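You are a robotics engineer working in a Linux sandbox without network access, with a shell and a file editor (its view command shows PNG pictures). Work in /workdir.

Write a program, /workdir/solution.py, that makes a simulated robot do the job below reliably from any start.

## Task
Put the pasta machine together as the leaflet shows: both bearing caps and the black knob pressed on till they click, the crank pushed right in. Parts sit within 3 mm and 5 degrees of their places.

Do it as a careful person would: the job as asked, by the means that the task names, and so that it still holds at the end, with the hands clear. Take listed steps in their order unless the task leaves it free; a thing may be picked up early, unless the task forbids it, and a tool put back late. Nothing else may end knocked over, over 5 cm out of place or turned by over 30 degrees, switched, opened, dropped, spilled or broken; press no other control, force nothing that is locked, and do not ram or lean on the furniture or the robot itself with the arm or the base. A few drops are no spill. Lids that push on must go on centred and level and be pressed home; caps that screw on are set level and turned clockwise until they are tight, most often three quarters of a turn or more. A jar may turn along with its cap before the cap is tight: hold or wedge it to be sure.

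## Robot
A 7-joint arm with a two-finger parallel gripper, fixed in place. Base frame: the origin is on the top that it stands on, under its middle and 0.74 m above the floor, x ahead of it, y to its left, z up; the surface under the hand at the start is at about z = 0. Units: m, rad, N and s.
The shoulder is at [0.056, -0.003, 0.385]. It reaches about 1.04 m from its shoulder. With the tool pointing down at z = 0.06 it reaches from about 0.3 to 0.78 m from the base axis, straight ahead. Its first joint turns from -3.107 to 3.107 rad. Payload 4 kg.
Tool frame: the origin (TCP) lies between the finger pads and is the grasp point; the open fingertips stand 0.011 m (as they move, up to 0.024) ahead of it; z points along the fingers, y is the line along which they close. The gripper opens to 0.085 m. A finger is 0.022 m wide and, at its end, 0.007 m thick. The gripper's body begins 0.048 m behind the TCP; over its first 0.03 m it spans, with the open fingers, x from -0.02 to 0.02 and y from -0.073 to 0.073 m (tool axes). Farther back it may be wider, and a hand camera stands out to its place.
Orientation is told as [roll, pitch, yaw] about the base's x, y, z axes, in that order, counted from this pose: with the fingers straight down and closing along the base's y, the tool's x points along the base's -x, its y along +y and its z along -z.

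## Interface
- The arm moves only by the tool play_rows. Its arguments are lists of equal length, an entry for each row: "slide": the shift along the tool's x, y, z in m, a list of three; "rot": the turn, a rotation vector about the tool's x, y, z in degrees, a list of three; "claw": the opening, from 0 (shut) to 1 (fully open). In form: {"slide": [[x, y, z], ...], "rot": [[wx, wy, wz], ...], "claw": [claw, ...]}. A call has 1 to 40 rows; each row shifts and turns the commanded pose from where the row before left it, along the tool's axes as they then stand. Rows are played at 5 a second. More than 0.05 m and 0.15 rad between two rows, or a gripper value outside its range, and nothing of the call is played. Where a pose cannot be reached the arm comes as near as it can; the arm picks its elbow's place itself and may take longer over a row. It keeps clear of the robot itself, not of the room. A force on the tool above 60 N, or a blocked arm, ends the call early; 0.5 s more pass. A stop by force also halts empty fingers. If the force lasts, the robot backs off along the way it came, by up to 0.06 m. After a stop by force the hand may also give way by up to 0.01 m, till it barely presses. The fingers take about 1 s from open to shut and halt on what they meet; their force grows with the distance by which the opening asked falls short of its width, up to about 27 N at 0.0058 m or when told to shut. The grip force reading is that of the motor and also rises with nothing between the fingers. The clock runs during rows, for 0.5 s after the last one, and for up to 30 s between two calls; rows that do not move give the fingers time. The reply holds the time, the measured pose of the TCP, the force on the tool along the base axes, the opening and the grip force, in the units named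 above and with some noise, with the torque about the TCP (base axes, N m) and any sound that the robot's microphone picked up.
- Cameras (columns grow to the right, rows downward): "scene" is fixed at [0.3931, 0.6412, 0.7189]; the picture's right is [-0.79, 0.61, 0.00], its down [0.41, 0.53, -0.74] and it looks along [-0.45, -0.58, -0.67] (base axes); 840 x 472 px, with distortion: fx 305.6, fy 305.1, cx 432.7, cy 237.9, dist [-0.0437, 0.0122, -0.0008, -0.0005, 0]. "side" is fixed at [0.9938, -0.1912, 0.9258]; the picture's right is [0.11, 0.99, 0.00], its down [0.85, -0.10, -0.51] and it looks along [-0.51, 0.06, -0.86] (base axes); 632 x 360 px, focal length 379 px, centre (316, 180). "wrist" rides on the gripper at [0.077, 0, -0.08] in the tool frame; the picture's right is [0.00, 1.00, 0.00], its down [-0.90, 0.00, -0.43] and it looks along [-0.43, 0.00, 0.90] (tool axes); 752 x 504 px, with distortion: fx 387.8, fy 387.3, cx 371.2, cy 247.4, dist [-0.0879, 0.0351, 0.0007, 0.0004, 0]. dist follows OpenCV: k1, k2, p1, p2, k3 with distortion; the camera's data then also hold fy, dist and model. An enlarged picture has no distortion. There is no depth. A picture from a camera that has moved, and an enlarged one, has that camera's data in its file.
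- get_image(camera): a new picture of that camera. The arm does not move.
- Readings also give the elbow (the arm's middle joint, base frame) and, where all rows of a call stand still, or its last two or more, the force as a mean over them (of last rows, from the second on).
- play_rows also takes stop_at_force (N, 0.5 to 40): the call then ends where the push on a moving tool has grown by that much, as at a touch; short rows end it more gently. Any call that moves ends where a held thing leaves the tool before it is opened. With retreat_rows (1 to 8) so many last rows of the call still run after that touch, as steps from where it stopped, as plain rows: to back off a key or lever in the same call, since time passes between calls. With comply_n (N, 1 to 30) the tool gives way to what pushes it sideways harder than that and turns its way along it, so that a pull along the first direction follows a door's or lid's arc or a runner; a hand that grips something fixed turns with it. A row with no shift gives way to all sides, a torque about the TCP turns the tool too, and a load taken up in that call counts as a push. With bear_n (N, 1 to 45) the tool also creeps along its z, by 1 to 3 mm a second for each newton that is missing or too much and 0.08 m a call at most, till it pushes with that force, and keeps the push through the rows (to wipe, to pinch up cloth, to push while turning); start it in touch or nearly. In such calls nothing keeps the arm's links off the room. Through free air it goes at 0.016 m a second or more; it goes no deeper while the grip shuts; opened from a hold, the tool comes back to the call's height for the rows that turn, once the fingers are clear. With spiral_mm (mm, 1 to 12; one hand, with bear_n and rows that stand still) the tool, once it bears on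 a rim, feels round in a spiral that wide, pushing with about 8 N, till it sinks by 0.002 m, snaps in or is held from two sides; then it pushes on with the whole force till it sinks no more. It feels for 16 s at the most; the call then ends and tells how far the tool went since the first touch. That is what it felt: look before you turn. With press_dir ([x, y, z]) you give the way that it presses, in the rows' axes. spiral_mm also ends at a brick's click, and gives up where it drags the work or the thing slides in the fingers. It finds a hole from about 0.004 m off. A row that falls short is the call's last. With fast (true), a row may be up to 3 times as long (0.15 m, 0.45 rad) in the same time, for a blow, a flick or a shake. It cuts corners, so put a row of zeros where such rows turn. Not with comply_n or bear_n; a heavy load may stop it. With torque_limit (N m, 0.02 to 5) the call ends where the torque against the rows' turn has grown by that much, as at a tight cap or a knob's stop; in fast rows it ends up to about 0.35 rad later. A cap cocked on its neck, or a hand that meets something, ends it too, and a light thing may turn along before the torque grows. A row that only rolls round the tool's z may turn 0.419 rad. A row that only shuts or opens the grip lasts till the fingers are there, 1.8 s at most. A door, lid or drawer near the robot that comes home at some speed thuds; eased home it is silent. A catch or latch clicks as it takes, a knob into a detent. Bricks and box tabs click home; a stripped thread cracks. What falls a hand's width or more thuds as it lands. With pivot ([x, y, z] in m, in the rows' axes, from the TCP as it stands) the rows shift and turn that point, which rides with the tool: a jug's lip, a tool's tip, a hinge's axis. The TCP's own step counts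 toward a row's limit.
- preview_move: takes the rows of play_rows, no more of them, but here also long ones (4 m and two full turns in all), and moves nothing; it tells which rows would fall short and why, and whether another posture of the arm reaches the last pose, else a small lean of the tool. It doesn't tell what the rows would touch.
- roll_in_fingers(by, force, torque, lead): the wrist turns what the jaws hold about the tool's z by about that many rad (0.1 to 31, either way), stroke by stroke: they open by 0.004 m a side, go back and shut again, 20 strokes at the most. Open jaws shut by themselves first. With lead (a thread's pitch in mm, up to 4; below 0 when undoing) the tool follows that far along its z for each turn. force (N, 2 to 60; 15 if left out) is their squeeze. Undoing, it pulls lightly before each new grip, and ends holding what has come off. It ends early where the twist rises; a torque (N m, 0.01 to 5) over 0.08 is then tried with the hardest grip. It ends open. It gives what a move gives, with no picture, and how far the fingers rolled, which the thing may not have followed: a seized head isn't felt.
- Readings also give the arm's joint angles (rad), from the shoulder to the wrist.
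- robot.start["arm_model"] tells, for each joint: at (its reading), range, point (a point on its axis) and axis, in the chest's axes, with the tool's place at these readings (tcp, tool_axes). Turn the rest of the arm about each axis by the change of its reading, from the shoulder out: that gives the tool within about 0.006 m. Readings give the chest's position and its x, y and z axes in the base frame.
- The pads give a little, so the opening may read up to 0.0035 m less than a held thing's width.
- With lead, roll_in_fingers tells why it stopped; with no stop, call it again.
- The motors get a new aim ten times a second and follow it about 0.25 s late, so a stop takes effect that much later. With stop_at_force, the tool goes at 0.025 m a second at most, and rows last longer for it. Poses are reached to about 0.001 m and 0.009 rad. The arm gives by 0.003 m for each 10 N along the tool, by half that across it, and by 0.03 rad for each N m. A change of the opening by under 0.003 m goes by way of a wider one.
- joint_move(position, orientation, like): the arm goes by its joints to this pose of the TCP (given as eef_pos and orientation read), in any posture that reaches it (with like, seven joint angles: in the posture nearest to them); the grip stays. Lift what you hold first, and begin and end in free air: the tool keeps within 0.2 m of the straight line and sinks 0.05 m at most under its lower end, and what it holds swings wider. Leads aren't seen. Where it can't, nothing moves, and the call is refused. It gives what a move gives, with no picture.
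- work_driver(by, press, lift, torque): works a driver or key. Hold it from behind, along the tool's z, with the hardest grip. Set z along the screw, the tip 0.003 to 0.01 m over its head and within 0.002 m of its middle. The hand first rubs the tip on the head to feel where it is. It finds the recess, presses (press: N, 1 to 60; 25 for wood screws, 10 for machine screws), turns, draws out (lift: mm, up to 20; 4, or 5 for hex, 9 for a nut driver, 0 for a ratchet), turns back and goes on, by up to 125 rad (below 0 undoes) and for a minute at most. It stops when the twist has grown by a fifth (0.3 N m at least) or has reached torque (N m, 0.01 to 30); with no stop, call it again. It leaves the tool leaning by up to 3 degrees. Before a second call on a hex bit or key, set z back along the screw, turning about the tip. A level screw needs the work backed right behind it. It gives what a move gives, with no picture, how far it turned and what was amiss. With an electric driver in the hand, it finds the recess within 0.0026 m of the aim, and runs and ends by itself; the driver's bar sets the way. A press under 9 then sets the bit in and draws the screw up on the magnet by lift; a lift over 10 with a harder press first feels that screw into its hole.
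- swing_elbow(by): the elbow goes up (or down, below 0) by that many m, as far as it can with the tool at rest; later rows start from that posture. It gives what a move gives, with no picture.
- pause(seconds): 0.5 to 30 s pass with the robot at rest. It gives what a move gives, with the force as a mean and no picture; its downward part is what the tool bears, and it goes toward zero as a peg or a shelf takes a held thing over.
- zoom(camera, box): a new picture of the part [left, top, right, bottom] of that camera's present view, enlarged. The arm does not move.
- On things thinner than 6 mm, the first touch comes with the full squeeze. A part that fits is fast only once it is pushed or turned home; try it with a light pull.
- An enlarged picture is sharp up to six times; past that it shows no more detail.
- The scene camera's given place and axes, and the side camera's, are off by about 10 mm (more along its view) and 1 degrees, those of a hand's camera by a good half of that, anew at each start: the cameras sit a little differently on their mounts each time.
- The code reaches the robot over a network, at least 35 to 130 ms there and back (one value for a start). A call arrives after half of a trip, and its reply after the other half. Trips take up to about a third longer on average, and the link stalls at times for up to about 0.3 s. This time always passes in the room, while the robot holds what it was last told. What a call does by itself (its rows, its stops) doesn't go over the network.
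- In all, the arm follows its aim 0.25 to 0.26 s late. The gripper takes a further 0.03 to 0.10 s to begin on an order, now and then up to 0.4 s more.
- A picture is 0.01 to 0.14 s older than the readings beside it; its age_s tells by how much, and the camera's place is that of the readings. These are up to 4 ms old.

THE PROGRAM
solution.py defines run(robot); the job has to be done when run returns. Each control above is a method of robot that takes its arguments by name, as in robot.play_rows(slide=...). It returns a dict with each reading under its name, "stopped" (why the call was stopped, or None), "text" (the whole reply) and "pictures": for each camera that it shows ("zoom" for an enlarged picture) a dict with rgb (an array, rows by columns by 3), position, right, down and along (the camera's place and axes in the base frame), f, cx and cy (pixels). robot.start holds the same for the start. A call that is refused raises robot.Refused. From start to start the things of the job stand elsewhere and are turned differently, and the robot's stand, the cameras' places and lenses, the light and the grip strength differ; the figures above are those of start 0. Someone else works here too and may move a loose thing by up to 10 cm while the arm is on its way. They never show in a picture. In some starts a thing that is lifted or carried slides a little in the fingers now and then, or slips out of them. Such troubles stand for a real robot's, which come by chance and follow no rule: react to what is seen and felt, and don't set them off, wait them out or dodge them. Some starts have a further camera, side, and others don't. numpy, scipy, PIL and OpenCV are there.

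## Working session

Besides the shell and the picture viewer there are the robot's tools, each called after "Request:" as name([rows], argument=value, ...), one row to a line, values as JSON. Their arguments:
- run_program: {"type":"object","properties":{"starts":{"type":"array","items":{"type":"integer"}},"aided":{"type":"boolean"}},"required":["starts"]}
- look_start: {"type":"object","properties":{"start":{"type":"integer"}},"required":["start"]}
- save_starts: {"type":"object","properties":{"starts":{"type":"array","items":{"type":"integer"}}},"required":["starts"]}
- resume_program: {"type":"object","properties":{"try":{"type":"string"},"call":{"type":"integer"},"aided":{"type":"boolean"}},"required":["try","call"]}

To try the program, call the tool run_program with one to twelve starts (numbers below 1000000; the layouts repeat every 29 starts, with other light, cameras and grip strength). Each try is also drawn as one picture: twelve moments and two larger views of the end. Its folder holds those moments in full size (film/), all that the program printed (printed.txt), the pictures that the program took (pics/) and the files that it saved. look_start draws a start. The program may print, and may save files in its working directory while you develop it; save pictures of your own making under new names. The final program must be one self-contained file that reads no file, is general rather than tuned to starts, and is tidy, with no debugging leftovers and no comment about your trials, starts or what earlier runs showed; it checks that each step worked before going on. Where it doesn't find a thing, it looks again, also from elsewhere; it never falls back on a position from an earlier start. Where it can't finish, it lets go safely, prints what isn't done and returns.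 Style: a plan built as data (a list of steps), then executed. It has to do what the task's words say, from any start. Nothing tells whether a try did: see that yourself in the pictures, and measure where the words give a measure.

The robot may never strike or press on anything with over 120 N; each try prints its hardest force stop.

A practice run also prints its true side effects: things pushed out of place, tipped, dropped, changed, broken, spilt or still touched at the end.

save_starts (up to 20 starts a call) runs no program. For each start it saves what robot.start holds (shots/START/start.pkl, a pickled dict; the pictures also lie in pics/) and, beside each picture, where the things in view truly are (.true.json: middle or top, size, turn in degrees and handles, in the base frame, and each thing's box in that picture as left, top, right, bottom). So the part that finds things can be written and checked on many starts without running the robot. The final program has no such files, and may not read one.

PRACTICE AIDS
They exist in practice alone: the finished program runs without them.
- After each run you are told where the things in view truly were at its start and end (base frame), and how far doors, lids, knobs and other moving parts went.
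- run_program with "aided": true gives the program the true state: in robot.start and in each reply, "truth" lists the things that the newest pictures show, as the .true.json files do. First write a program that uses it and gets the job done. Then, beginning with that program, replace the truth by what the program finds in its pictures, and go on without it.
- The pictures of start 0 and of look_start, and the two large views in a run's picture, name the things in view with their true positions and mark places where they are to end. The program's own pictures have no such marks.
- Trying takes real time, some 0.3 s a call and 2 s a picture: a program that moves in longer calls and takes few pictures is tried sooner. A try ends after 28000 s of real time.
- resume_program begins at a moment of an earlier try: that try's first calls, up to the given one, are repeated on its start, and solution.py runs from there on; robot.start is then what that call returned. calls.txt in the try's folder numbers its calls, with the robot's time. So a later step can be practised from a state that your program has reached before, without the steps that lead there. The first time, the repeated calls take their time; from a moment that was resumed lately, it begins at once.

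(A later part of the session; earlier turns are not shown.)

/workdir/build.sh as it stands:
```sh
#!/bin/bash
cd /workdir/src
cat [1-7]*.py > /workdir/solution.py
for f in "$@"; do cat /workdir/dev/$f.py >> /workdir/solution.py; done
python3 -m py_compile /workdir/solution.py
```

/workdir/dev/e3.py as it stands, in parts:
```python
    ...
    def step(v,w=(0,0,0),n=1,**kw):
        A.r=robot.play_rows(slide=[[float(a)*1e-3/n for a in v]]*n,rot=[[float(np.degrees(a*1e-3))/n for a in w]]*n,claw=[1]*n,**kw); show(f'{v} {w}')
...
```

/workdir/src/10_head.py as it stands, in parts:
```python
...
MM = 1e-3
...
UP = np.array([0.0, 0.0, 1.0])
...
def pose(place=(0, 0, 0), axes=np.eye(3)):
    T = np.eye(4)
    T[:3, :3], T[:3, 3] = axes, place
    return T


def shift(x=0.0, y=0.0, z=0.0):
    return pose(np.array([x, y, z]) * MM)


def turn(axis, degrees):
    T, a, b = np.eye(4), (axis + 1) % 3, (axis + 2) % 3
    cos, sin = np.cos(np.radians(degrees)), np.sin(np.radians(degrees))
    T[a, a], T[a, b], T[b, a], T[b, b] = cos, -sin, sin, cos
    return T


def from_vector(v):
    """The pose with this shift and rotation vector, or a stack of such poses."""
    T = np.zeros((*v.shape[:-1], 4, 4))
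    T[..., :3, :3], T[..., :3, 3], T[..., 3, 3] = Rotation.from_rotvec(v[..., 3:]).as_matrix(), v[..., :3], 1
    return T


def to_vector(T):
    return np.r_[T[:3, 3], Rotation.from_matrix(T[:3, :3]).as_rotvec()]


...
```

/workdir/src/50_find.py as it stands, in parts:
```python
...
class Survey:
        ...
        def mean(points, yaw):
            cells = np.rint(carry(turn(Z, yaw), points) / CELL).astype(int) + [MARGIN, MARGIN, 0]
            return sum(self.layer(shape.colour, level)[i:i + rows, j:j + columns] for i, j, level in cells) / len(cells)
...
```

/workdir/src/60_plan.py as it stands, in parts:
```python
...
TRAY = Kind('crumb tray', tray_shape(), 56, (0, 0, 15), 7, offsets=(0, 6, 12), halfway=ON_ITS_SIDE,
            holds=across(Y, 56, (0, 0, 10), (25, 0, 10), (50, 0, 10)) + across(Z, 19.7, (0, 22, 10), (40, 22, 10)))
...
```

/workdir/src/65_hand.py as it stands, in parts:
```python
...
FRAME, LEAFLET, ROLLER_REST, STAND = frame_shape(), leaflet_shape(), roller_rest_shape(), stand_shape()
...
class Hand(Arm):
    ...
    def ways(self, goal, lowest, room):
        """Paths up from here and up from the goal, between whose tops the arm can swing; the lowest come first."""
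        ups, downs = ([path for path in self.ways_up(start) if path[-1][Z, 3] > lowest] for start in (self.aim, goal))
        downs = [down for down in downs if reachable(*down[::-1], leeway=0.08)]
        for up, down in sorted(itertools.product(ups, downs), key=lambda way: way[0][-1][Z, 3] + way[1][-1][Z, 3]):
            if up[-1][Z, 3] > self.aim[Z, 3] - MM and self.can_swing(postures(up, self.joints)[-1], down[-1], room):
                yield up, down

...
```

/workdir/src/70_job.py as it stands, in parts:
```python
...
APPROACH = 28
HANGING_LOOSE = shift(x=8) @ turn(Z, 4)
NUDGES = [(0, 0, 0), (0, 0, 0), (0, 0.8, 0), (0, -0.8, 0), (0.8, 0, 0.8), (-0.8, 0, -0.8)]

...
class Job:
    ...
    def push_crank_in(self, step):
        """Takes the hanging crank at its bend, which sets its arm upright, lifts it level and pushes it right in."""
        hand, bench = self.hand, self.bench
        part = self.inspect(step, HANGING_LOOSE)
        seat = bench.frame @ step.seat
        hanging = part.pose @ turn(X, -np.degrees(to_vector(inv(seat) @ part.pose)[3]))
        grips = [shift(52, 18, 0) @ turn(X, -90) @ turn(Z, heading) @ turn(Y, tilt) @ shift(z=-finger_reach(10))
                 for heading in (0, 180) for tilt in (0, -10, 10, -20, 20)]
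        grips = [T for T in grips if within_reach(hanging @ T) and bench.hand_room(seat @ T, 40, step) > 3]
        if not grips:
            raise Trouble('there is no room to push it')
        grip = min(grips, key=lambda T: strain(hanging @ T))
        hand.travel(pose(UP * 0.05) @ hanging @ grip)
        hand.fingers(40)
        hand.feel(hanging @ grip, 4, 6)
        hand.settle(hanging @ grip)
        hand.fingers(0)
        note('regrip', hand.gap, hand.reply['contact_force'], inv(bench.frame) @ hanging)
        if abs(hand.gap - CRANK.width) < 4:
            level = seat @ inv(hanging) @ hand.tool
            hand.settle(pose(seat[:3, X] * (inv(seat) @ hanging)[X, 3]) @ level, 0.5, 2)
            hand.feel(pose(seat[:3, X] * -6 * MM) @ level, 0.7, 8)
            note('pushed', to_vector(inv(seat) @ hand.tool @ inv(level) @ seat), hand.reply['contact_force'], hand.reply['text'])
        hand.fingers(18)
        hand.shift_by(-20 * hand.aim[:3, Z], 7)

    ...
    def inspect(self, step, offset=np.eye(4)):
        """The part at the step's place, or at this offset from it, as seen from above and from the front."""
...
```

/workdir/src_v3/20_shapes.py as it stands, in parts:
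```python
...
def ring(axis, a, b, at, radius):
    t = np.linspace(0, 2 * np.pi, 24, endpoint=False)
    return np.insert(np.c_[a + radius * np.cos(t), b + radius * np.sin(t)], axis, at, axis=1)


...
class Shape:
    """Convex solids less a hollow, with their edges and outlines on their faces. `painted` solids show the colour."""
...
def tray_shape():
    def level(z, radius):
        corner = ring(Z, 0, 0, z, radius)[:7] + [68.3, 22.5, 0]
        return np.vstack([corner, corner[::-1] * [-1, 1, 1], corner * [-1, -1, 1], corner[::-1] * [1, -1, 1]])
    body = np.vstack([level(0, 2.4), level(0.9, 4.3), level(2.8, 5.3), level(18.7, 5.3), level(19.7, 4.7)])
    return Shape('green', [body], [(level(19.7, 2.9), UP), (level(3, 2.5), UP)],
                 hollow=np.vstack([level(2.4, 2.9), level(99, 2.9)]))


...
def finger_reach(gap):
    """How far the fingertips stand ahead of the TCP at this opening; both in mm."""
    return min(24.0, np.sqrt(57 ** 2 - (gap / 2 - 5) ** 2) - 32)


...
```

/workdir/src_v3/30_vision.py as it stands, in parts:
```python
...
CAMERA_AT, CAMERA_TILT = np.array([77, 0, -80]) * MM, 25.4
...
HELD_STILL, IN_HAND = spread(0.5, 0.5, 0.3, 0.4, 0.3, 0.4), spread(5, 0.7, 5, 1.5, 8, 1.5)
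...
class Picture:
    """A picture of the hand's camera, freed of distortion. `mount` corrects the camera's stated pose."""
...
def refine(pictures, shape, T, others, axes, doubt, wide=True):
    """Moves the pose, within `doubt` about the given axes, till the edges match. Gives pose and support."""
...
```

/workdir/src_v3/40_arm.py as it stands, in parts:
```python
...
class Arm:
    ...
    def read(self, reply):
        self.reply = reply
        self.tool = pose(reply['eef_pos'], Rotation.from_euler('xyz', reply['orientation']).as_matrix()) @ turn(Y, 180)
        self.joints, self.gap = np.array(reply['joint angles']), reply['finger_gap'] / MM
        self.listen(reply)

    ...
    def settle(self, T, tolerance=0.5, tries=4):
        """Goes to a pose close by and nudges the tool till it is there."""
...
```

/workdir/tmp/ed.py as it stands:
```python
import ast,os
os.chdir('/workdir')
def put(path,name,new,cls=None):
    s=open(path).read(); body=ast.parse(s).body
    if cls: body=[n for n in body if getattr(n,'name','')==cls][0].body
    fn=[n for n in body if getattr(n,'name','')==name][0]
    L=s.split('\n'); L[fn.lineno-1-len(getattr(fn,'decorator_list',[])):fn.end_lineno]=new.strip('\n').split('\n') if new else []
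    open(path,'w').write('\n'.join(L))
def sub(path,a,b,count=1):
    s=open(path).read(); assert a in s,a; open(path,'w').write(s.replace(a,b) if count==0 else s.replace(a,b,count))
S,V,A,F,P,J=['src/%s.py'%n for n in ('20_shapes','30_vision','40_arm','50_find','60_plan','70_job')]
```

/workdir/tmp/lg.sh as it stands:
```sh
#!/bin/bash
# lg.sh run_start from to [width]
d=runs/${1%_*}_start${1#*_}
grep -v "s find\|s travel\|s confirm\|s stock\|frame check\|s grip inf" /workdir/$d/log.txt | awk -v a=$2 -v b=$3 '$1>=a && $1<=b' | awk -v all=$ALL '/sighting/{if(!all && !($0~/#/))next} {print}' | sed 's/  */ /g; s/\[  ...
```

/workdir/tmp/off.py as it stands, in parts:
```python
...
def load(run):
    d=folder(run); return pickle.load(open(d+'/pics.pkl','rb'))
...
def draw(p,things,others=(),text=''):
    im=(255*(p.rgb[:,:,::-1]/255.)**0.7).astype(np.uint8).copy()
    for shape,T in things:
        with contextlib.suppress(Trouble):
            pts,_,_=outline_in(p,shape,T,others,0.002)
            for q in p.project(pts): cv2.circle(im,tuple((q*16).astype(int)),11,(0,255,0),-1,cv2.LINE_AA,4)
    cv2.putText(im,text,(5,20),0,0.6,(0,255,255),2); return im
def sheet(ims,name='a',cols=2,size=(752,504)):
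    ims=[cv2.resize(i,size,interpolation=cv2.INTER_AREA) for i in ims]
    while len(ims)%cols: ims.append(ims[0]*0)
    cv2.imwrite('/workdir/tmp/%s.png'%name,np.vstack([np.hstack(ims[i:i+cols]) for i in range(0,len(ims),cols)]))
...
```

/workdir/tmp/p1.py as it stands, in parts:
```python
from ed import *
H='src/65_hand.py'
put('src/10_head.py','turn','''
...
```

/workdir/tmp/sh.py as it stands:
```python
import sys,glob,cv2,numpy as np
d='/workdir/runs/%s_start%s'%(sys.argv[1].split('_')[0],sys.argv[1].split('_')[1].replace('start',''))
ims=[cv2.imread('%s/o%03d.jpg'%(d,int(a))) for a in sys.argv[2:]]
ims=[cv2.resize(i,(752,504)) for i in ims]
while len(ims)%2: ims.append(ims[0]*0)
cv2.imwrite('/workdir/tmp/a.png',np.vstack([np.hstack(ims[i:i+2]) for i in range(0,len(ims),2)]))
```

```bash
cd /workdir; tmp/lg.sh 031_104 28 150 200; grep "travel" runs/031_start104/log.txt | awk '$1>530 && $1<552' | cut -c1-200
```

```text
 32 73s frame 9 <[434.83 -179.84 -0.01] [-0. -0.02 135.06]> [[-1.82 -3.21 -1.65] [0.16 -0.16 -0.4]] 0.84
 32 73s grip 3.99 16.07 <[1.23 -0. 29.04] [180. -5. 180.]> [0.51 0.88 0. 2.25 -1.48 -0.09 0.13] [-0.47 0.91 0. 1.87 -0.06 0.44 2.88]
 36 86s look crumb tray<[367.82 141.57 -0.17] [-0.01 0.02 131.46]> #1 0.65 [[1.99 2.05 -0.17] [-0.01 -0.03 -0.05]]
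 41 91s look crumb tray<[367.86 141.18 -0.46] [-0.05 0.04 131.53]> #2 0.79 [[0.04 -0.39 -0.29] [0.01 -0.03 0.07]]
 45 96s closed 55.90 40.60 [1.1, -1.9, 2.3] [[0.66 0.33 -0.17] [0.06 0.06 0.14]] [0.59 0.89 0.12 2.24 0.62 -0.01 -1.99]
 47 97s held crumb tray<[369.3 141.72 11.46] [-2.65 0.09 131.46]> #3 0.88 [[0.6 0.29 -1.64] [2.59 0.04 0.29]] 55.90 [0.1, 0.1, -0.5]
 52 118s held crumb tray<[434.39 -179.42 128.71] [-0.26 0.06 -45.36]> #4 0.77 [[-0.17 0.29 0.14] [0.11 0.19 0.2]] 55.90 [0.1, 0.2, -0.6]
 52 118s local [[-0.03 -0.06 -0.01] [-0. -0. 0.04]] 0.80
 54 120s held crumb tray<[434.22 -179.55 119.14] [-2.41 0.02 -45.01]> #5 0.85 [[-0.03 -0.07 -0.33] [2.42 -0.1 0.23]] 55.90 [0.1, -0.7, -0.4]
 57 122s held crumb tray<[434.19 -179.24 111.25] [0.37 -0.01 -44.93]> #6 0.80 [[0.07 -0.02 -0.08] [-0.15 0.06 0.03]] 55.90 [-0.2, -0.2, -0.6]
 57 122s entered 105 [[-0.92 -0.02 101.16] [0.36 -0.04 0.01]] 
 59 128s held crumb tray<[434.47 -179.84 17.15] [-0.35 -0.05 -44.94]> #7 0.72 [[-0.13 -0.16 0.17] [0.19 -0.03 0.07]] 55.90 [0.9, 0.2, -0.7]
 63 131s held crumb tray<[434.7 -179.78 13.65] [-0.11 0.28 -44.89]> #8 0.75 [[-0.11 0.19 0.12] [0.17 0.15 -0.06]] 55.90 [-0.3, 0.7, 0.8]
 63 131s entered 3 [[-0.14 -0.04 3.56] [-0.12 0.25 0.05]] stopped in row 5: TOUCH
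 65 132s held crumb tray<[434.09 -179.46 16.78] [-0.23 0.2 -44.91]> #9 0.73 [[0.04 0.01 0.07] [0.17 -0.02 0.03]] 55.90 [-0.3, -0.5, -1.1]
 72 138s held crumb tray<[434.59 -179.58 13.45] [-0.43 0.39 -44.86]> #10 0.74 [[0.01 -0.02 -0.07] [0.14 0.13 -0.02]] 55.90 [-0.6, 0.6, 0.9]
 72 138s entered 3 [[-0.35 0.01 3.36] [-0.43 0.37 0.08]] stopped in row 5: TOUCH
 74 139s held crumb tray<[434.62 -179.89 16.67] [-0.04 -0.02 -44.91]> #11 0.74 [[-0.06 0.15 0.] [0.19 -0.07 0.01]] 55.90 [-0.4, -0.9, -0.1]
 80 144s held crumb tray<[435.2 -179.68 13.64] [-0.3 0.43 -44.8]> #12 0.74 [[0.05 -0.11 -0.09] [0.1 0.11 -0.07]] 55.90 [-0.1, 0.0, 0.3]
 80 144s entered 3 [[0.15 0.38 3.55] [-0.31 0.4 0.14]] stopped in row 5: TOUCH
 82 145s held crumb tray<[434.13 -180.29 18.19] [0.45 -0.08 -44.78]> #13 0.72 [[0.1 0.08 -0.12] [0.05 0.06 -0.01]] 55.90 [0.0, -0.1, -0.4]
 86 148s held crumb tray<[435.13 -179.77 13.88] [-0.15 0.49 -44.83]> #14 0.72 [[-0.12 -0. -0.] [0.08 0.01 0.03]] 55.90 [0.1, -0.4, -0.1]
 86 148s entered 3 [[0.16 0.26 3.79] [-0.15 0.47 0.11]] stopped in row 5: TOUCH
 88 149s held crumb tray<[435.1 -179.49 17.04] [0.07 -0.74 -44.83]> #15 0.72 [[0.02 -0.02 0.03] [0.09 -0.04 -0.01]] 55.90 [0.5, -0.5, -0.3]
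 95 155s held crumb tray<[434.34 -180.24 13.69] [-0.61 0.42 -44.93]> #16 0.75 [[-0.07 0.13 0.16] [0.15 -0.03 0.03]] 55.90 [-0.2, 0.1, 0.8]
 95 155s entered 3 [[-0.07 -0.62 3.6] [-0.61 0.4 0.01]] stopped in row 6: TOUCH
 97 156s held crumb tray<[435.44 -179.46 17.06] [0.28 -0.59 -44.79]> #17 0.75 [[0.14 -0.08 -0.15] [0.03 0.07 0.03]] 55.90 [-0.9, 0.2, 0.2]
 101 159s held crumb tray<[435.05 -180.23 14.07] [-0.21 0.43 -44.87]> #18 0.74 [[-0.05 -0.04 0.07] [0.08 0.05 0.01]] 55.90 [-1.0, 0.2, 1.5]
 101 159s entered 3 [[0.44 -0.12 3.98] [-0.21 0.41 0.07]] stopped in row 4: TOUCH
 102 166s TROUBLE it does not go in 
 102 166s grip 3.41 16.08 <[1.23 -0. 29.04] [180. -5. 180.]> [-0.85 0.93 0. 1.92 -0.21 0.23 0.8] [-0.47 0.91 0. 1.87 -0.06 0.44 2.88]
 106 182s held crumb tray<[367.53 -327.24 18.11] [-2.77 0.28 165.7]> #19 0.83 [[-3.11 0.71 0.71] [2.8 0.33 0.11]] 55.90 [-0.2, -0.2, -0.3]
 108 184s aside True <[371.1 -328.15 0.01] [-0. -0. 165.29]> <[370.99 -328.18 4.91] [-0.21 0.48 165.35]> stopped in row 3: TOUCH
 109 185s open 66.10 [-0.6, -0.1, 0.3] 
 120 202s grip 3.41 16.08 <[1.23 -0. 29.04] [180. -5. 180.]> [-0.85 0.93 0. 1.92 -0.21 0.23 0.8] [-0.47 0.91 0. 1.87 -0.06 0.44 2.88]
 123 214s look crumb tray<[375.31 -327.9 0.05] [-0. -0.01 165.48]> #20 0.63 [[4.21 0.25 0.05] [0. 0. 0.18]]
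 128 218s look crumb tray<[374.87 -328.16 0.38] [-0. -0.05 165.34]> #21 0.66 [[-0.43 -0.26 0.33] [0.01 0.04 -0.13]]
 132 224s closed 56.20 39.60 [0.2, 0.1, 0.9] [[-0.14 -0.23 -0.29] [-0.11 -0.13 -0.07]] [-0.86 0.93 -0.02 1.91 -0.11 0.24 0.69]
 134 225s held crumb tray<[375.2 -327.6 9.1] [-0.39 0.12 165.28]> #22 0.74 [[-0.02 0.01 0.89] [0.38 0.18 0.09]] 56.20 [0.5, -0.3, -0.4]
 137 235s held crumb tray<[435.48 -180.68 129.21] [0.15 -0. -45.]> #23 0.80 [[-0.01 -0.18 -0.32] [-0.02 -0.01 0.02]] 56.20 [0.0, 0.3, 0.1]
 137 235s local [[-0.16 0.3 0.01] [-0. 0. 0.04]] 0.90
 139 237s held crumb tray<[436.3 -180.69 119.84] [0.21 -0.24 -45.03]> #24 0.79 [[-0.2 -0.01 -0.44] [-0.07 -0.24 0.03]] 56.20 [0.3, 0.5, -0.5]
 146 242s held crumb tray<[433.44 -178.75 110.8] [0.09 -0.07 -44.42]> #25 0.80 [[0.89 0.01 -0.37] [0.02 -0.23 -0.09]] 56.20 [0.1, -0.2, -0.3]
 146 242s entered 105 [[-1.79 -0.2 100.71] [0.08 -0.1 0.52]] 
 148 248s held crumb tray<[435.39 -179.97 16.83] [0.44 -0.05 -44.37]> #26 0.74 [[-0.34 -0.08 0.03] [-0.35 0.03 -0.08]] 56.20 [-0.4, 0.5, -0.8]
 532 872s travel 0.21 0.14 [-0.26  0.71 -0.    1.55  0.22  1.18  0.5 ] [ 0.04  0.51  0.    2.41 -0.27  0.28  2.41]
 536 882s travel 0.14 0.09 [ 0.01  0.51 -0.04  2.41 -0.2   0.28  2.33] [ 0.05  0.68  0.    2.43 -0.75  0.11  2.89]
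 546 892s travel 0.09 0.33 [-0.07  0.84 -0.16  2.43 -0.56 -0.09  2.69] [-0.42  0.28  0.    1.8   0.04  0.99 -0.38]
 551 906s travel 0.30 0.57 [-0.34  0.31  0.03  1.86 -0.05  0.91  0.04] [ 0.   -0.22  0.    1.6   0.    1.32 -0.  ]
```

```bash
cd /workdir; python3 tmp/sh.py 031_104 3 8 22 26; tmp/lg.sh 031_104 148 175 200
```

```text
 148 248s held crumb tray<[435.39 -179.97 16.83] [0.44 -0.05 -44.37]> #26 0.74 [[-0.34 -0.08 0.03] [-0.35 0.03 -0.08]] 56.20 [-0.4, 0.5, -0.8]
 151 251s held crumb tray<[435.45 -179.77 10.46] [0.27 -0.35 -44.47]> #27 0.75 [[-0.03 0.06 0.06] [-0.33 -0.02 -0.11]] 56.20 [-2.3, -0.3, 4.2]
 151 251s entered 3 [[0.39 0.49 0.37] [0.27 -0.37 0.46]] 
 153 252s held crumb tray<[435.6 -179.77 10.42] [0.55 -0.36 -44.46]> #28 0.75 [[0.03 0.02 0.04] [-0.28 -0.01 -0.04]] 56.20 [-2.1, 0.3, 7.2]
 153 252s down [[0.5 0.59 0.34] [0.54 -0.39 0.48]] [-0.56 0.92 -0.13 1.87 0.17 0.44 2.68]
 154 254s open 64.00 [0.5, 0.4, 0.8] 
 162 267s local [[0.01 0.31 0.01] [0. -0.01 0.02]] 0.89
 162 267s seated crumb tray<[435.85 -179.24 10.9] [-0.67 -0.45 135.17]> #29 #30 0.73 [[-0.3 -1.15 0.82] [-0.66 -0.42 0.1]]
 162 267s STEP rear scraper into its slots
 162 267s grip 1.12 6.50 <[-3.22 -0. 26.37] [180. -5. 180.]> [-0.4 1.36 0. 0.66 0.04 1.04 -0.4] [-0.46 0.74 0. 2.06 0.11 0.26 -0.43]
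 166 275s look scraper<[716.43 -287.39 0.03] [0.01 -0.01 135.06]> #31 0.61 [[-1.21 -1.43 0.03] [-0. 0.01 -0.18]]
 172 281s look scraper<[716.41 -287.24 -0.08] [0.01 0.03 135.05]> #32 0.60 [[-0.03 0.16 -0.11] [-0.03 -0.02 -0.01]]
```

View /workdir/tmp/a.png

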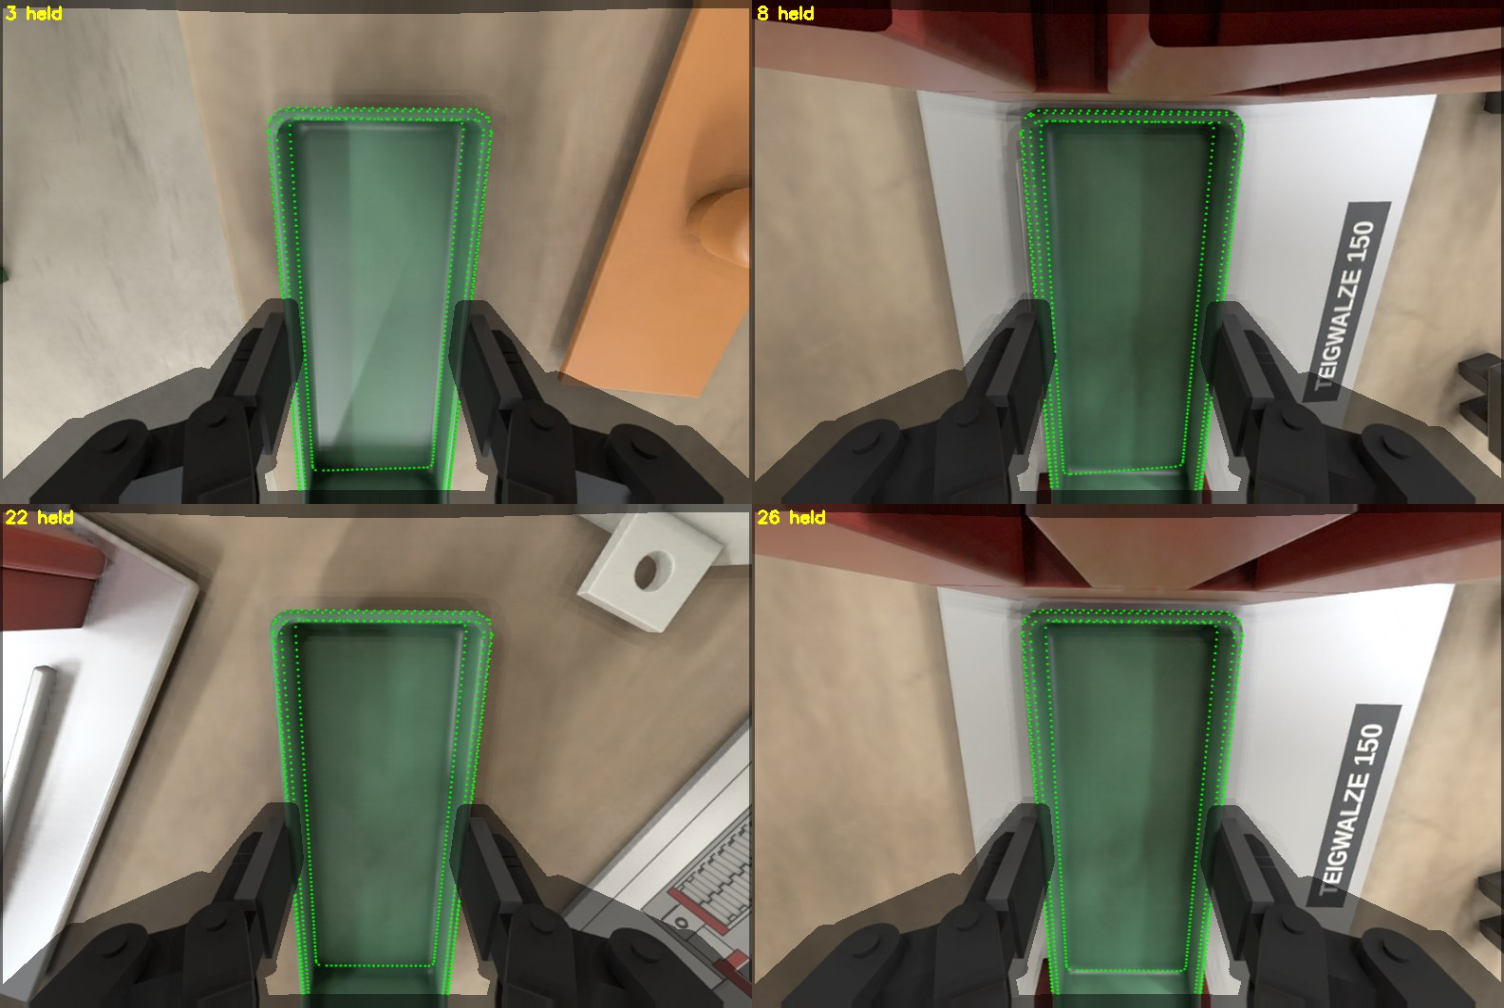

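```bash
cd /workdir; cat > tmp/hs.py <<'E'
import re,glob,sys,collections,numpy as np
D=collections.defaultdict(list)
for f in sorted(glob.glob('runs/0[2-9]*/log.txt')):
    if int(f[5:8])<int(sys.argv[1]): continue
    for l in open(f):
        m=re.match(r'\s*(\d+) \d+s held ([a-z ]+)<.*?> #(\d+) ([\d.]+) \[\[(.*?)\] \[(.*?)\]\]',l)
        if m:
            v=np.array((m[5]+' '+m[6]).split(),float); D[m[2]].append(v)
            if max(abs(v[3]),abs(v[5]))>1.5: print(f[5:-8],m[1],m[2],'#'+m[3],m[4],v)
for k,v in D.items():
    v=np.array(v); print(k,len(v),np.round(np.sqrt((v**2).mean(0)),2))
E
python3 tmp/hs.py 26
```

```text
026_start3 130 noodle attachment #13 0.93 [ 0.43 -0.27  1.44  8.37 -0.5  -3.6 ]
029_start61 798 hopper lid #124 0.91 [-0.69  0.03 -0.4  -0.54 -0.06  2.99]
031_start102 105 crumb tray #10 0.85 [ 0.23 -0.56 -0.84  1.6   0.15  0.01]
031_start103 152 crumb tray #16 0.81 [ 2.22 -0.49 -1.87  3.23  0.04  0.42]
031_start103 157 crumb tray #17 0.90 [-0.52 -0.09  9.84 -2.95 -1.37 -0.08]
031_start103 649 noodle attachment #113 0.94 [ 0.84 -0.07  2.27  6.16 -0.18 -2.55]
031_start103 655 noodle attachment #114 0.97 [-0.29 -0.22 -0.06  2.63 -1.02 -0.61]
031_start103 931 crank #152 0.81 [ 0.12 -0.18 -0.25 -0.88  0.01 -2.7 ]
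031_start104 47 crumb tray #3 0.88 [ 0.6   0.29 -1.64  2.59  0.04  0.29]
031_start104 54 crumb tray #5 0.85 [-0.03 -0.07 -0.33  2.42 -0.1   0.23]
031_start104 106 crumb tray #19 0.83 [-3.11  0.71  0.71  2.8   0.33  0.11]
crumb tray 138 [0.42 0.23 1.18 0.62 0.22 0.13]
gap knob 56 [0.34 0.18 0.48 0.24 1.58 0.1 ]
hopper 73 [0.14 0.26 0.13 0.14 0.09 0.16]
hopper lid 61 [0.23 0.25 0.14 0.14 0.4  0.39]
noodle attachment 71 [0.62 0.2  1.18 1.28 0.27 0.54]
bearing cap 146 [0.32 0.2  0.33 0.08 0.46 0.16]
scraper 171 [0.21 0.26 0.24 0.11 0.33 0.08]
steel roller 133 [0.24 0.18 0.3  0.09 0.36 0.07]
crank 55 [0.48 0.22 0.34 0.34 0.39 0.42]
```

```bash
cd /workdir; ls runs/031_start104/pics | head -6; ls runs/031_start104/pics | wc -l; cat runs/031_start104/pics/$(ls runs/031_start104/pics | grep json | sed -n 20p); echo; sed -n 40,50p runs/031_start104/calls.txt | cut -c1-200; ls runs | tr '\n' ' '
```

```text
000_scene.json
000_scene.png
000_side.json
000_side.png
000_wrist.json
000_wrist.png
368
{"position": [0.3832, -0.134, 0.2324], "right": [0.7025, 0.7101, 0.0468], "down": [0.6543, -0.6704, 0.35], "along": [0.2799, -0.2153, -0.9356], "f": 387.8, "cx": 371.2, "cy": 247.4, "fy": 387.3, "dist": [-0.0879, 0.0351, 0.0007, 0.0004, 0], "model": "radial", "age_s": 0.049}
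40 90.6 s play_rows
41 90.7 s get_image
42 93.0 s play_rows
43 93.8 s play_rows
44 94.5 s play_rows
45 96.2 s play_rows
46 97.2 s play_rows
47 97.2 s get_image
48 101.5 s play_rows
49 109.4 s joint_move
50 117.0 s joint_move
003_start5 004_start0 005_start0 006_start0 007_start0 008_start0 009_start0 010_start0 011_start0 012_start1 012_start2 012_start6 013_start0 013_start1 013_start2 014_start0 014_start1 014_start2 015_start0 015_start2 016_start0 017_start0 018_start0 019_start0 019_start2 019_start28 019_start3 019_start4 019_start5 019_start6 019_start7 020_start4 021_start31 021_start32 021_start33 021_start34 021_start35 021_start57 022_start58 022_start59 022_start60 022_start61 022_start62 022_start63 022_start66 022_start67 023_start0 024_start0 024_start1 024_start2 024_start3 024_start4 024_start5 025_start6 026_start0 026_start1 026_start2 026_start3 027_start0 027_start1 027_start2 027_start3 028_start0 029_start58 029_start59 029_start61 029_start62 029_start63 029_start66 030_start100 030_start101 030_start102 030_start103 031_start100 031_start102 031_start103 031_start104 
```

```bash
cd /workdir; cat > tmp/tr.py <<'E'
from off import *
import re,json
from PIL import Image
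CT=np.array([[0,1,0],[-np.cos(np.radians(25.4)),0,-np.sin(np.radians(25.4))],[-np.sin(np.radians(25.4)),0,np.cos(np.radians(25.4))]]).T
def rawpic(d,n,gap,mount):
    j=json.load(open('%s/pics/%03d_wrist.json'%(d,n))); j['rgb']=np.array(Image.open('%s/pics/%03d_wrist.png'%(d,n)).convert('RGB'))
    u,_,v=np.linalg.svd(np.array([j['right'],j['down'],j['along']]).T); R=u@v@CT.T
    tool=pose(np.array(j['position'])-R@CAMERA_AT,R)
    return Picture(j,tool,gap,mount),tool
def picno(d):
    n=0;m={}
    for l in open(d+'/calls.txt'):
        w=l.split()
        if w[-1]=='get_image': n+=1; m[int(w[0])]=n
    return m
if __name__=='__main__':
  cases=[]
  for d in sorted(glob.glob('/workdir/runs/0[23]*')):
    if int(d.split('/')[-1][:3])<21 or not os.path.exists(d+'/state_1.pkl'): continue
    st=pickle.load(open(d+'/state_1.pkl','rb')); m=picno(d); k=0
    for l in open(d+'/log.txt'):
        g=re.match(r'\s*(\d+) \d+s held crumb tray<\[(.*?)\] \[(.*?)\]> #(\d+) ([\d.]+) \[\[.*?\]\] ([\d.]+)',l)
        if g and float(g[6])>50:
            k+=1
            if k in (1,2,4,6):
                T=pose(np.array(g[2].split(),float)*MM,Rotation.from_euler('xyz',np.array(g[3].split(),float),degrees=True).as_matrix())
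                cases.append((d,m[int(g[1])],float(g[6]),st['mount'],T,st['frame']))
  pickle.dump(cases,open('/workdir/tmp/tray_cases.pkl','wb')); print(len(cases))
  p,tool=rawpic(*cases[-1][:4]); sheet([draw(p,[(TRAY.shape,cases[-1][4])])]); print(ls if 0 else sorted(os.listdir(cases[-1][0]+'/pics'))[:12])
E
cd tmp; python3 tr.py
```

```text
124Traceback (most recent call last):
  File "/workdir/tmp/tr.py", line 29, in <module>
    p,tool=rawpic(*cases[-1][:4]); sheet([draw(p,[(TRAY.shape,cases[-1][4])])]); print(ls if 0 else sorted(os.listdir(cases[-1][0]+'/pics'))[:12])
           ~~~~~~^^^^^^^^^^^^^^^^
  File "/workdir/tmp/tr.py", line 6, in rawpic
    j=json.load(open('%s/pics/%03d_wrist.json'%(d,n))); j['rgb']=np.array(Image.open('%s/pics/%03d_wrist.png'%(d,n)).convert('RGB'))
                ~~~~^^^^^^^^^^^^^^^^^^^^^^^^^^^^^^^^^
FileNotFoundError: [Errno 2] No such file or directory: '/workdir/runs/031_start104/pics/020_wrist.json'
```

```bash
cd /workdir; ls runs/031_start104/pics | grep json | sed -n 1,30p | tr '\n' ' '; grep get_image runs/031_start104/calls.txt | head -24 | awk '{print $1}' | tr '\n' ' '
```

```text
000_scene.json 000_side.json 000_wrist.json 005_wrist.json 009_wrist.json 011_wrist.json 014_wrist.json 016_wrist.json 019_wrist.json 023_wrist.json 027_wrist.json 029_wrist.json 032_wrist.json 035_wrist.json 040_wrist.json 046_wrist.json 052_wrist.json 059_wrist.json 067_wrist.json 069_wrist.json 072_wrist.json 075_wrist.json 079_wrist.json 081_wrist.json 089_wrist.json 091_wrist.json 098_wrist.json 100_wrist.json 104_wrist.json 106_wrist.json 4 7 9 11 13 15 18 21 23 25 28 32 36 41 47 52 54 57 59 63 65 72 74 80 
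```

```bash
cd /workdir; python3 - <<'E'
s=open('tmp/tr.py').read()
s=s.replace("    n=0;m={}\n","    n=0;m={}; ns=sorted(int(f.split('_')[0]) for f in os.listdir(d+'/pics') if f.endswith('wrist.json'))\n").replace("n+=1; m[int(w[0])]=n","n+=1; m[int(w[0])]=ns[min(n,len(ns)-1)]").replace("; print(ls if 0 else sorted(os.listdir(cases[-1][0]+'/pics'))[:12])","")
open('tmp/tr.py','w').write(s)
E
cd tmp; python3 tr.py; cat > tr2.py <<'E'
from tr import *
cases=pickle.load(open('/workdir/tmp/tray_cases.pkl','rb'))
def level(z, radius):
    corner = ring(Z, 0, 0, z, radius)[:7] + [68.3, 22.5, 0]
    return np.vstack([corner, corner[::-1] * [-1, 1, 1], corner * [-1, -1, 1], corner[::-1] * [1, -1, 1]])
def level2(z, r, inset):
    corner = ring(Z, 0, 0, z, r)[:7] + [68.3-inset, 22.5-inset, 0]
    return np.vstack([corner, corner[::-1] * [-1, 1, 1], corner * [-1, -1, 1], corner[::-1] * [1, -1, 1]])
body = np.vstack([level(0, 2.4), level(0.9, 4.3), level(2.8, 5.3), level(18.7, 5.3), level(19.7, 4.7)])
hol=np.vstack([level(2.4, 2.9), level(99, 2.9)])
V={'old':TRAY.shape,'nofloor':Shape('green',[body],[(level(19.7,2.9),UP)],hollow=hol)}
for z,i in ((3,1),(3,2),(2.4,1.5),(4,1)): V['f%s_%s'%(z,i)]=Shape('green',[body],[(level(19.7,2.9),UP),(level2(z,2.5,i),UP)],hollow=hol)
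R={k:[] for k in V}
for c in cases:
    p,tool=rawpic(*c[:4]); axes=tool@shift(z=finger_reach(56)-7); T=c[4]
    n=(inv(axes)@T)[:3,Y]; n=n*np.sign(n[Y]); w=np.cross(n,[0,1,0]); T=axes@from_vector(np.r_[0,0,0,w])@inv(axes)@T
    for k,s in V.items():
        try:
            f,sup=refine([p],s,T,[(FRAME,c[5])],axes,IN_HAND)
            R[k].append(np.r_[to_vector(inv(axes)@f@inv(T)@axes)*[1e3,1e3,1e3,57.3,57.3,57.3],sup])
        except Trouble: pass
for k,v in R.items():
    v=np.array(v); print(k,len(v),'mean',v.mean(0),'sd',v.std(0),'big roll',(abs(v[:,3])>1.3).sum(),'big pitch',(abs(v[:,4])>1.3).sum())
E
python3 tr2.py
```

```text
Traceback (most recent call last):
  File "/workdir/tmp/tr.py", line 20, in <module>
    st=pickle.load(open(d+'/state_1.pkl','rb')); m=picno(d); k=0
                                                   ~~~~~^^^
  File "/workdir/tmp/tr.py", line 11, in picno
    n=0;m={}; ns=sorted(int(f.split('_')[0]) for f in os.listdir(d+'/pics') if f.endswith('wrist.json'))
                                                      ~~~~~~~~~~^^^^^^^^^^^
FileNotFoundError: [Errno 2] No such file or directory: '/workdir/runs/021_start31/pics'
Traceback (most recent call last):
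  File "/workdir/tmp/tr2.py", line 15, in <module>
    p,tool=rawpic(*c[:4]); axes=tool@shift(z=finger_reach(56)-7); T=c[4]
           ~~~~~~^^^^^^^^
  File "/workdir/tmp/tr.py", line 6, in rawpic
    j=json.load(open('%s/pics/%03d_wrist.json'%(d,n))); j['rgb']=np.array(Image.open('%s/pics/%03d_wrist.png'%(d,n)).convert('RGB'))
                ~~~~^^^^^^^^^^^^^^^^^^^^^^^^^^^^^^^^^
FileNotFoundError: [Errno 2] No such file or directory: '/workdir/runs/021_start31/pics/015_wrist.json'
```

```bash
cd /workdir/tmp; sed -i "s/or not os.path.exists(d+'\/state_1.pkl')/or not os.path.exists(d+'\/state_1.pkl') or not os.path.exists(d+'\/pics')/" tr.py; python3 tr.py; python3 tr2.py
```

```text
32
old 32 mean [ 0.02 -0.37  0.12  0.29  0.02  0.14  0.82] sd [0.78 0.6  0.42 1.19 0.24 0.17 0.03] big roll 9 big pitch 0
nofloor 32 mean [ 0.24 -0.36  0.18  0.38  0.18  0.14  0.9 ] sd [0.81 0.57 0.46 0.49 0.28 0.14 0.03] big roll 0 big pitch 0
f3_1 32 mean [ 0.15 -0.35  0.02  0.29  0.    0.13  0.79] sd [0.72 0.53 0.47 1.38 0.3  0.17 0.04] big roll 12 big pitch 0
f3_2 32 mean [ 0.23 -0.4   0.13 -0.34  0.03  0.06  0.79] sd [0.94 0.55 0.66 1.1  0.4  0.19 0.04] big roll 4 big pitch 0
f2.4_1.5 32 mean [ 0.28 -0.41  0.03 -0.34 -0.05  0.08  0.79] sd [1.14 0.53 0.5  1.46 0.7  0.23 0.04] big roll 11 big pitch 1
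f4_1 32 mean [ 0.24 -0.38  0.07  0.03  0.01  0.11  0.81] sd [0.78 0.54 0.45 1.28 0.27 0.17 0.04] big roll 5 big pitch 0
```

```bash
cd /workdir; cat > tmp/e.py <<'E'
from ed import *
U='src/55_hunt.py'; H='src/65_hand.py'
sub(S,'''    return Shape('green', [body], [(level(19.7, 2.9), UP), (level(3, 2.5), UP)],
                 hollow=np.vstack([level(2.4, 2.9), level(99, 2.9)]))''','''    return Shape('green', [body], [(level(19.7, 2.9), UP)], hollow=np.vstack([level(2.4, 2.9), level(99, 2.9)]))''')
sub(H,"key=lambda way: way[0][-1][Z, 3] + way[1][-1][Z, 3]):","key=lambda way: sum(path[-1][Z, 3] ** 2 for path in way)):")
sub(J,'''        part = self.inspect(step, HANGING_LOOSE)
        seat = bench.frame @ step.seat
        hanging = part.pose @ turn(X, -np.degrees(to_vector(inv(seat) @ part.pose)[3]))
''','''        part = self.inspect(step, HANGING_LOOSE)
        seat = bench.frame @ step.seat
        out, _, _, _, sideways, droop = to_vector(inv(seat) @ part.pose)
        hanging = seat @ SOCKET_MOUTH @ from_vector(np.array([0, 0, 0, 0, sideways, droop])) @ inv(SOCKET_MOUTH) @ pose((out, 0, 0))
''')
sub(J,"hand.settle(pose(seat[:3, X] * (inv(seat) @ hanging)[X, 3]) @ level, 0.5, 2)","hand.settle(pose(seat[:3, X] * out) @ level, 0.5, 2)")
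sub(J,"HANGING_LOOSE = shift(x=8) @ turn(Z, 4)\n","HANGING_LOOSE, SOCKET_MOUTH = shift(x=8) @ turn(Z, 4), shift(x=24)\n")
E
PYTHONPATH=tmp python3 tmp/e.py && ./build.sh dbg; grep -h "seated crank" runs/029*/log.txt runs/031*/log.txt | sed 's/.*#[0-9]* #[0-9]* //' | head -40
```

```text
0.86 [[ 8.86 -0.62  0.14] [ 7.09 -0.89  4.17]]
0.84 [[ 1.   -0.87  0.18] [-1.07  0.31  2.79]]
0.86 [[ 7.34 -0.49 -0.05] [ 5.05 -0.65  3.87]]
0.86 [[ 0.82 -0.67 -0.03] [-0.75  0.23  2.7 ]]
0.31 [[-0.09  0.34  0.56] [-0.02 -0.06  0.86]]
0.38 [[0.62 0.95 0.27] [-0.47 -0.38  0.51]]
0.85 [[ 8.09 -0.7  -0.2 ] [ 7.16 -1.04  3.85]]
0.86 [[ 1.08 -0.37  0.44] [0.49 0.04 2.76]]
0.41 [[-0.42  0.9  -0.09] [ 0.86 -0.91  0.41]]
0.86 [[ 1.43 -0.66 -0.23] [ 7.16 -1.21  0.41]]
0.85 [[ 1.03 -0.82 -0.23] [-0.73  0.3   2.76]]
0.83 [[0.61 0.79 2.03] [ 6.29 -1.12 -0.16]]
0.89 [[ 2.46 -0.43  0.31] [-0.95  0.05  2.92]]
0.91 [[-5.73 -0.43  0.29] [-0.83  0.14 -1.01]]
0.90 [[ 0.81 -0.88  0.05] [-1.39  0.43  2.73]]
0.80 [[ 0.33  4.77 -0.07] [ 9.57 -0.83 -0.84]]
0.86 [[14.67  0.62  2.87] [-0.33 -0.03  7.85]]
0.92 [[ 6.77 -1.37  0.72] [0.98 0.01 4.27]]
0.90 [[ 0.35 -0.49  0.68] [-0.28 -0.17  2.6 ]]
```

View /workdir/runs/031_start103/film.png

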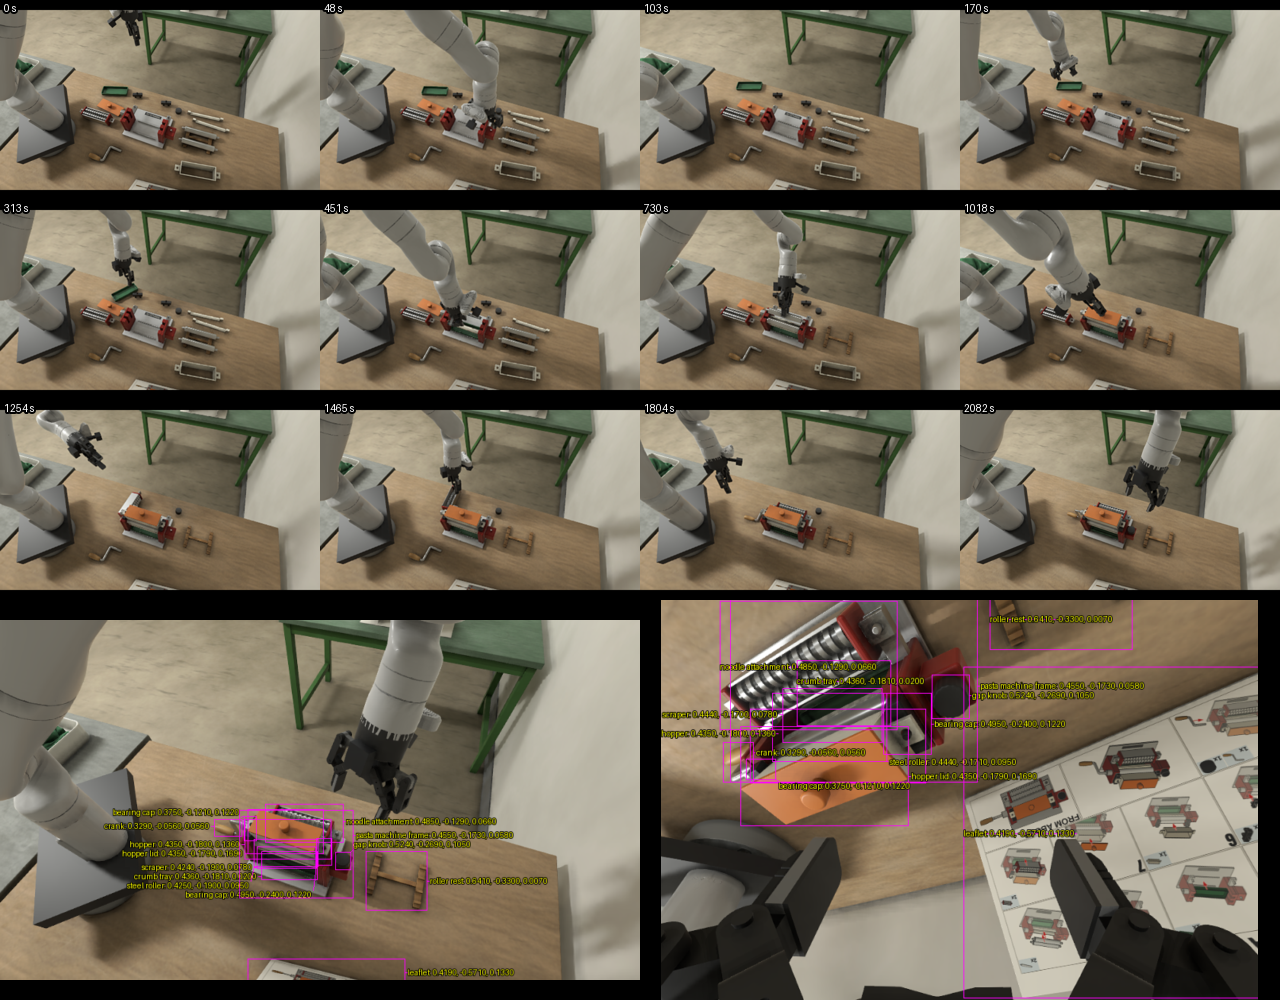

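```bash
cd /workdir; ls runs/031_start103 | grep -v "^o[0-9]\|^state\|^hunt"; python3 -c "
import json;d=json.load(open('shots/0/pics/000_scene.true.json'));print(json.dumps(d)[:2500])"
```

```text
calls.txt
film
film.png
log.txt
pics
pics.pkl
printed.txt
solution.py
{"time_s": 0.0, "things": [{"name": "crumb tray", "centre": [0.391, 0.101, 0.01], "size": [0.148, 0.056, 0.02], "yaw": 142.0, "tilt": 0, "foot_top_z": [0.0, 0.02], "box": [279, 321, 341, 344]}, {"name": "scraper", "centre": [0.745, -0.231, 0.012], "size": [0.182, 0.016, 0.024], "yaw": 124.0, "tilt": 0, "foot_top_z": [0.0, 0.024], "box": [121, 305, 175, 329]}, {"name": "steel roller", "centre": [0.66, -0.338, 0.02], "size": [0.025, 0.025, 0.182], "yaw": 40.0, "tilt": 90, "foot_top_z": [0.007, 0.034], "box": [152, 270, 201, 286]}, {"name": "scraper", "centre": [0.703, -0.27, 0.012], "size": [0.182, 0.016, 0.024], "yaw": 138.0, "tilt": 0, "foot_top_z": [0.0, 0.024], "box": [133, 294, 195, 307]}, {"name": "steel roller", "centre": [0.615, -0.376, 0.02], "size": [0.025, 0.025, 0.182], "yaw": 40.0, "tilt": 90, "foot_top_z": [0.007, 0.034], "box": [167, 257, 214, 271]}, {"name": "hopper", "centre": [0.582, -0.459, 0.023], "size": [0.19, 0.054, 0.046], "yaw": 129.0, "tilt": 0, "foot_top_z": [0.0, 0.046], "box": [171, 233, 222, 256]}, {"name": "hopper lid", "centre": [0.325, 0.04, 0.017], "size": [0.146, 0.056, 0.033], "yaw": 143.0, "tilt": 0, "foot_top_z": [0.0, 0.033], "box": [297, 297, 352, 315]}, {"name": "noodle attachment", "centre": [0.223, 0.017, 0.026], "size": [0.2, 0.048, 0.051], "yaw": 130.0, "tilt": 0, "foot_top_z": [0.0, 0.051], "box": [320, 265, 385, 295]}, {"name": "crank", "centre": [0.187, -0.269, 0.009], "size": [0.126, 0.022, 0.085], "yaw": 138.0, "tilt": 88, "foot_top_z": [-0.009, 0.027], "box":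 [306, 222, 346, 239]}, {"name": "bearing cap", "centre": [0.545, -0.098, 0.021], "size": [0.016, 0.054, 0.042], "yaw": -151.0, "tilt": 0, "foot_top_z": [0.0, 0.042], "box": [221, 303, 241, 319]}, {"name": "bearing cap", "centre": [0.571, -0.031, 0.021], "size": [0.016, 0.054, 0.042], "yaw": -151.0, "tilt": 0, "foot_top_z": [0.0, 0.042], "box": [215, 324, 237, 340]}, {"name": "gap knob", "centre": [0.623, -0.089, 0.01], "size": [0.032, 0.032, 0.02], "yaw": -47.0, "tilt": 0, "foot_top_z": [0.0, 0.02], "box": [195, 322, 212, 337]}, {"name": "leaflet", "centre": [0.394, -0.508, 0.133], "size": [0.42, 0.193, 0.265], "yaw": 132.0, "tilt": 0, "foot_top_z": [0.0, 0.265], "box": [180, 148, 314, 245]}, {"name": "pasta machine frame", "centre": [0.455, -0.172, 0.058], "size": [0.268, 0.16, 0.115], "yaw": 135.0, "tilt": 0, "foot_top_z": [0.0, 0.115], "box": [207, 242, 304, 308]}]}
```

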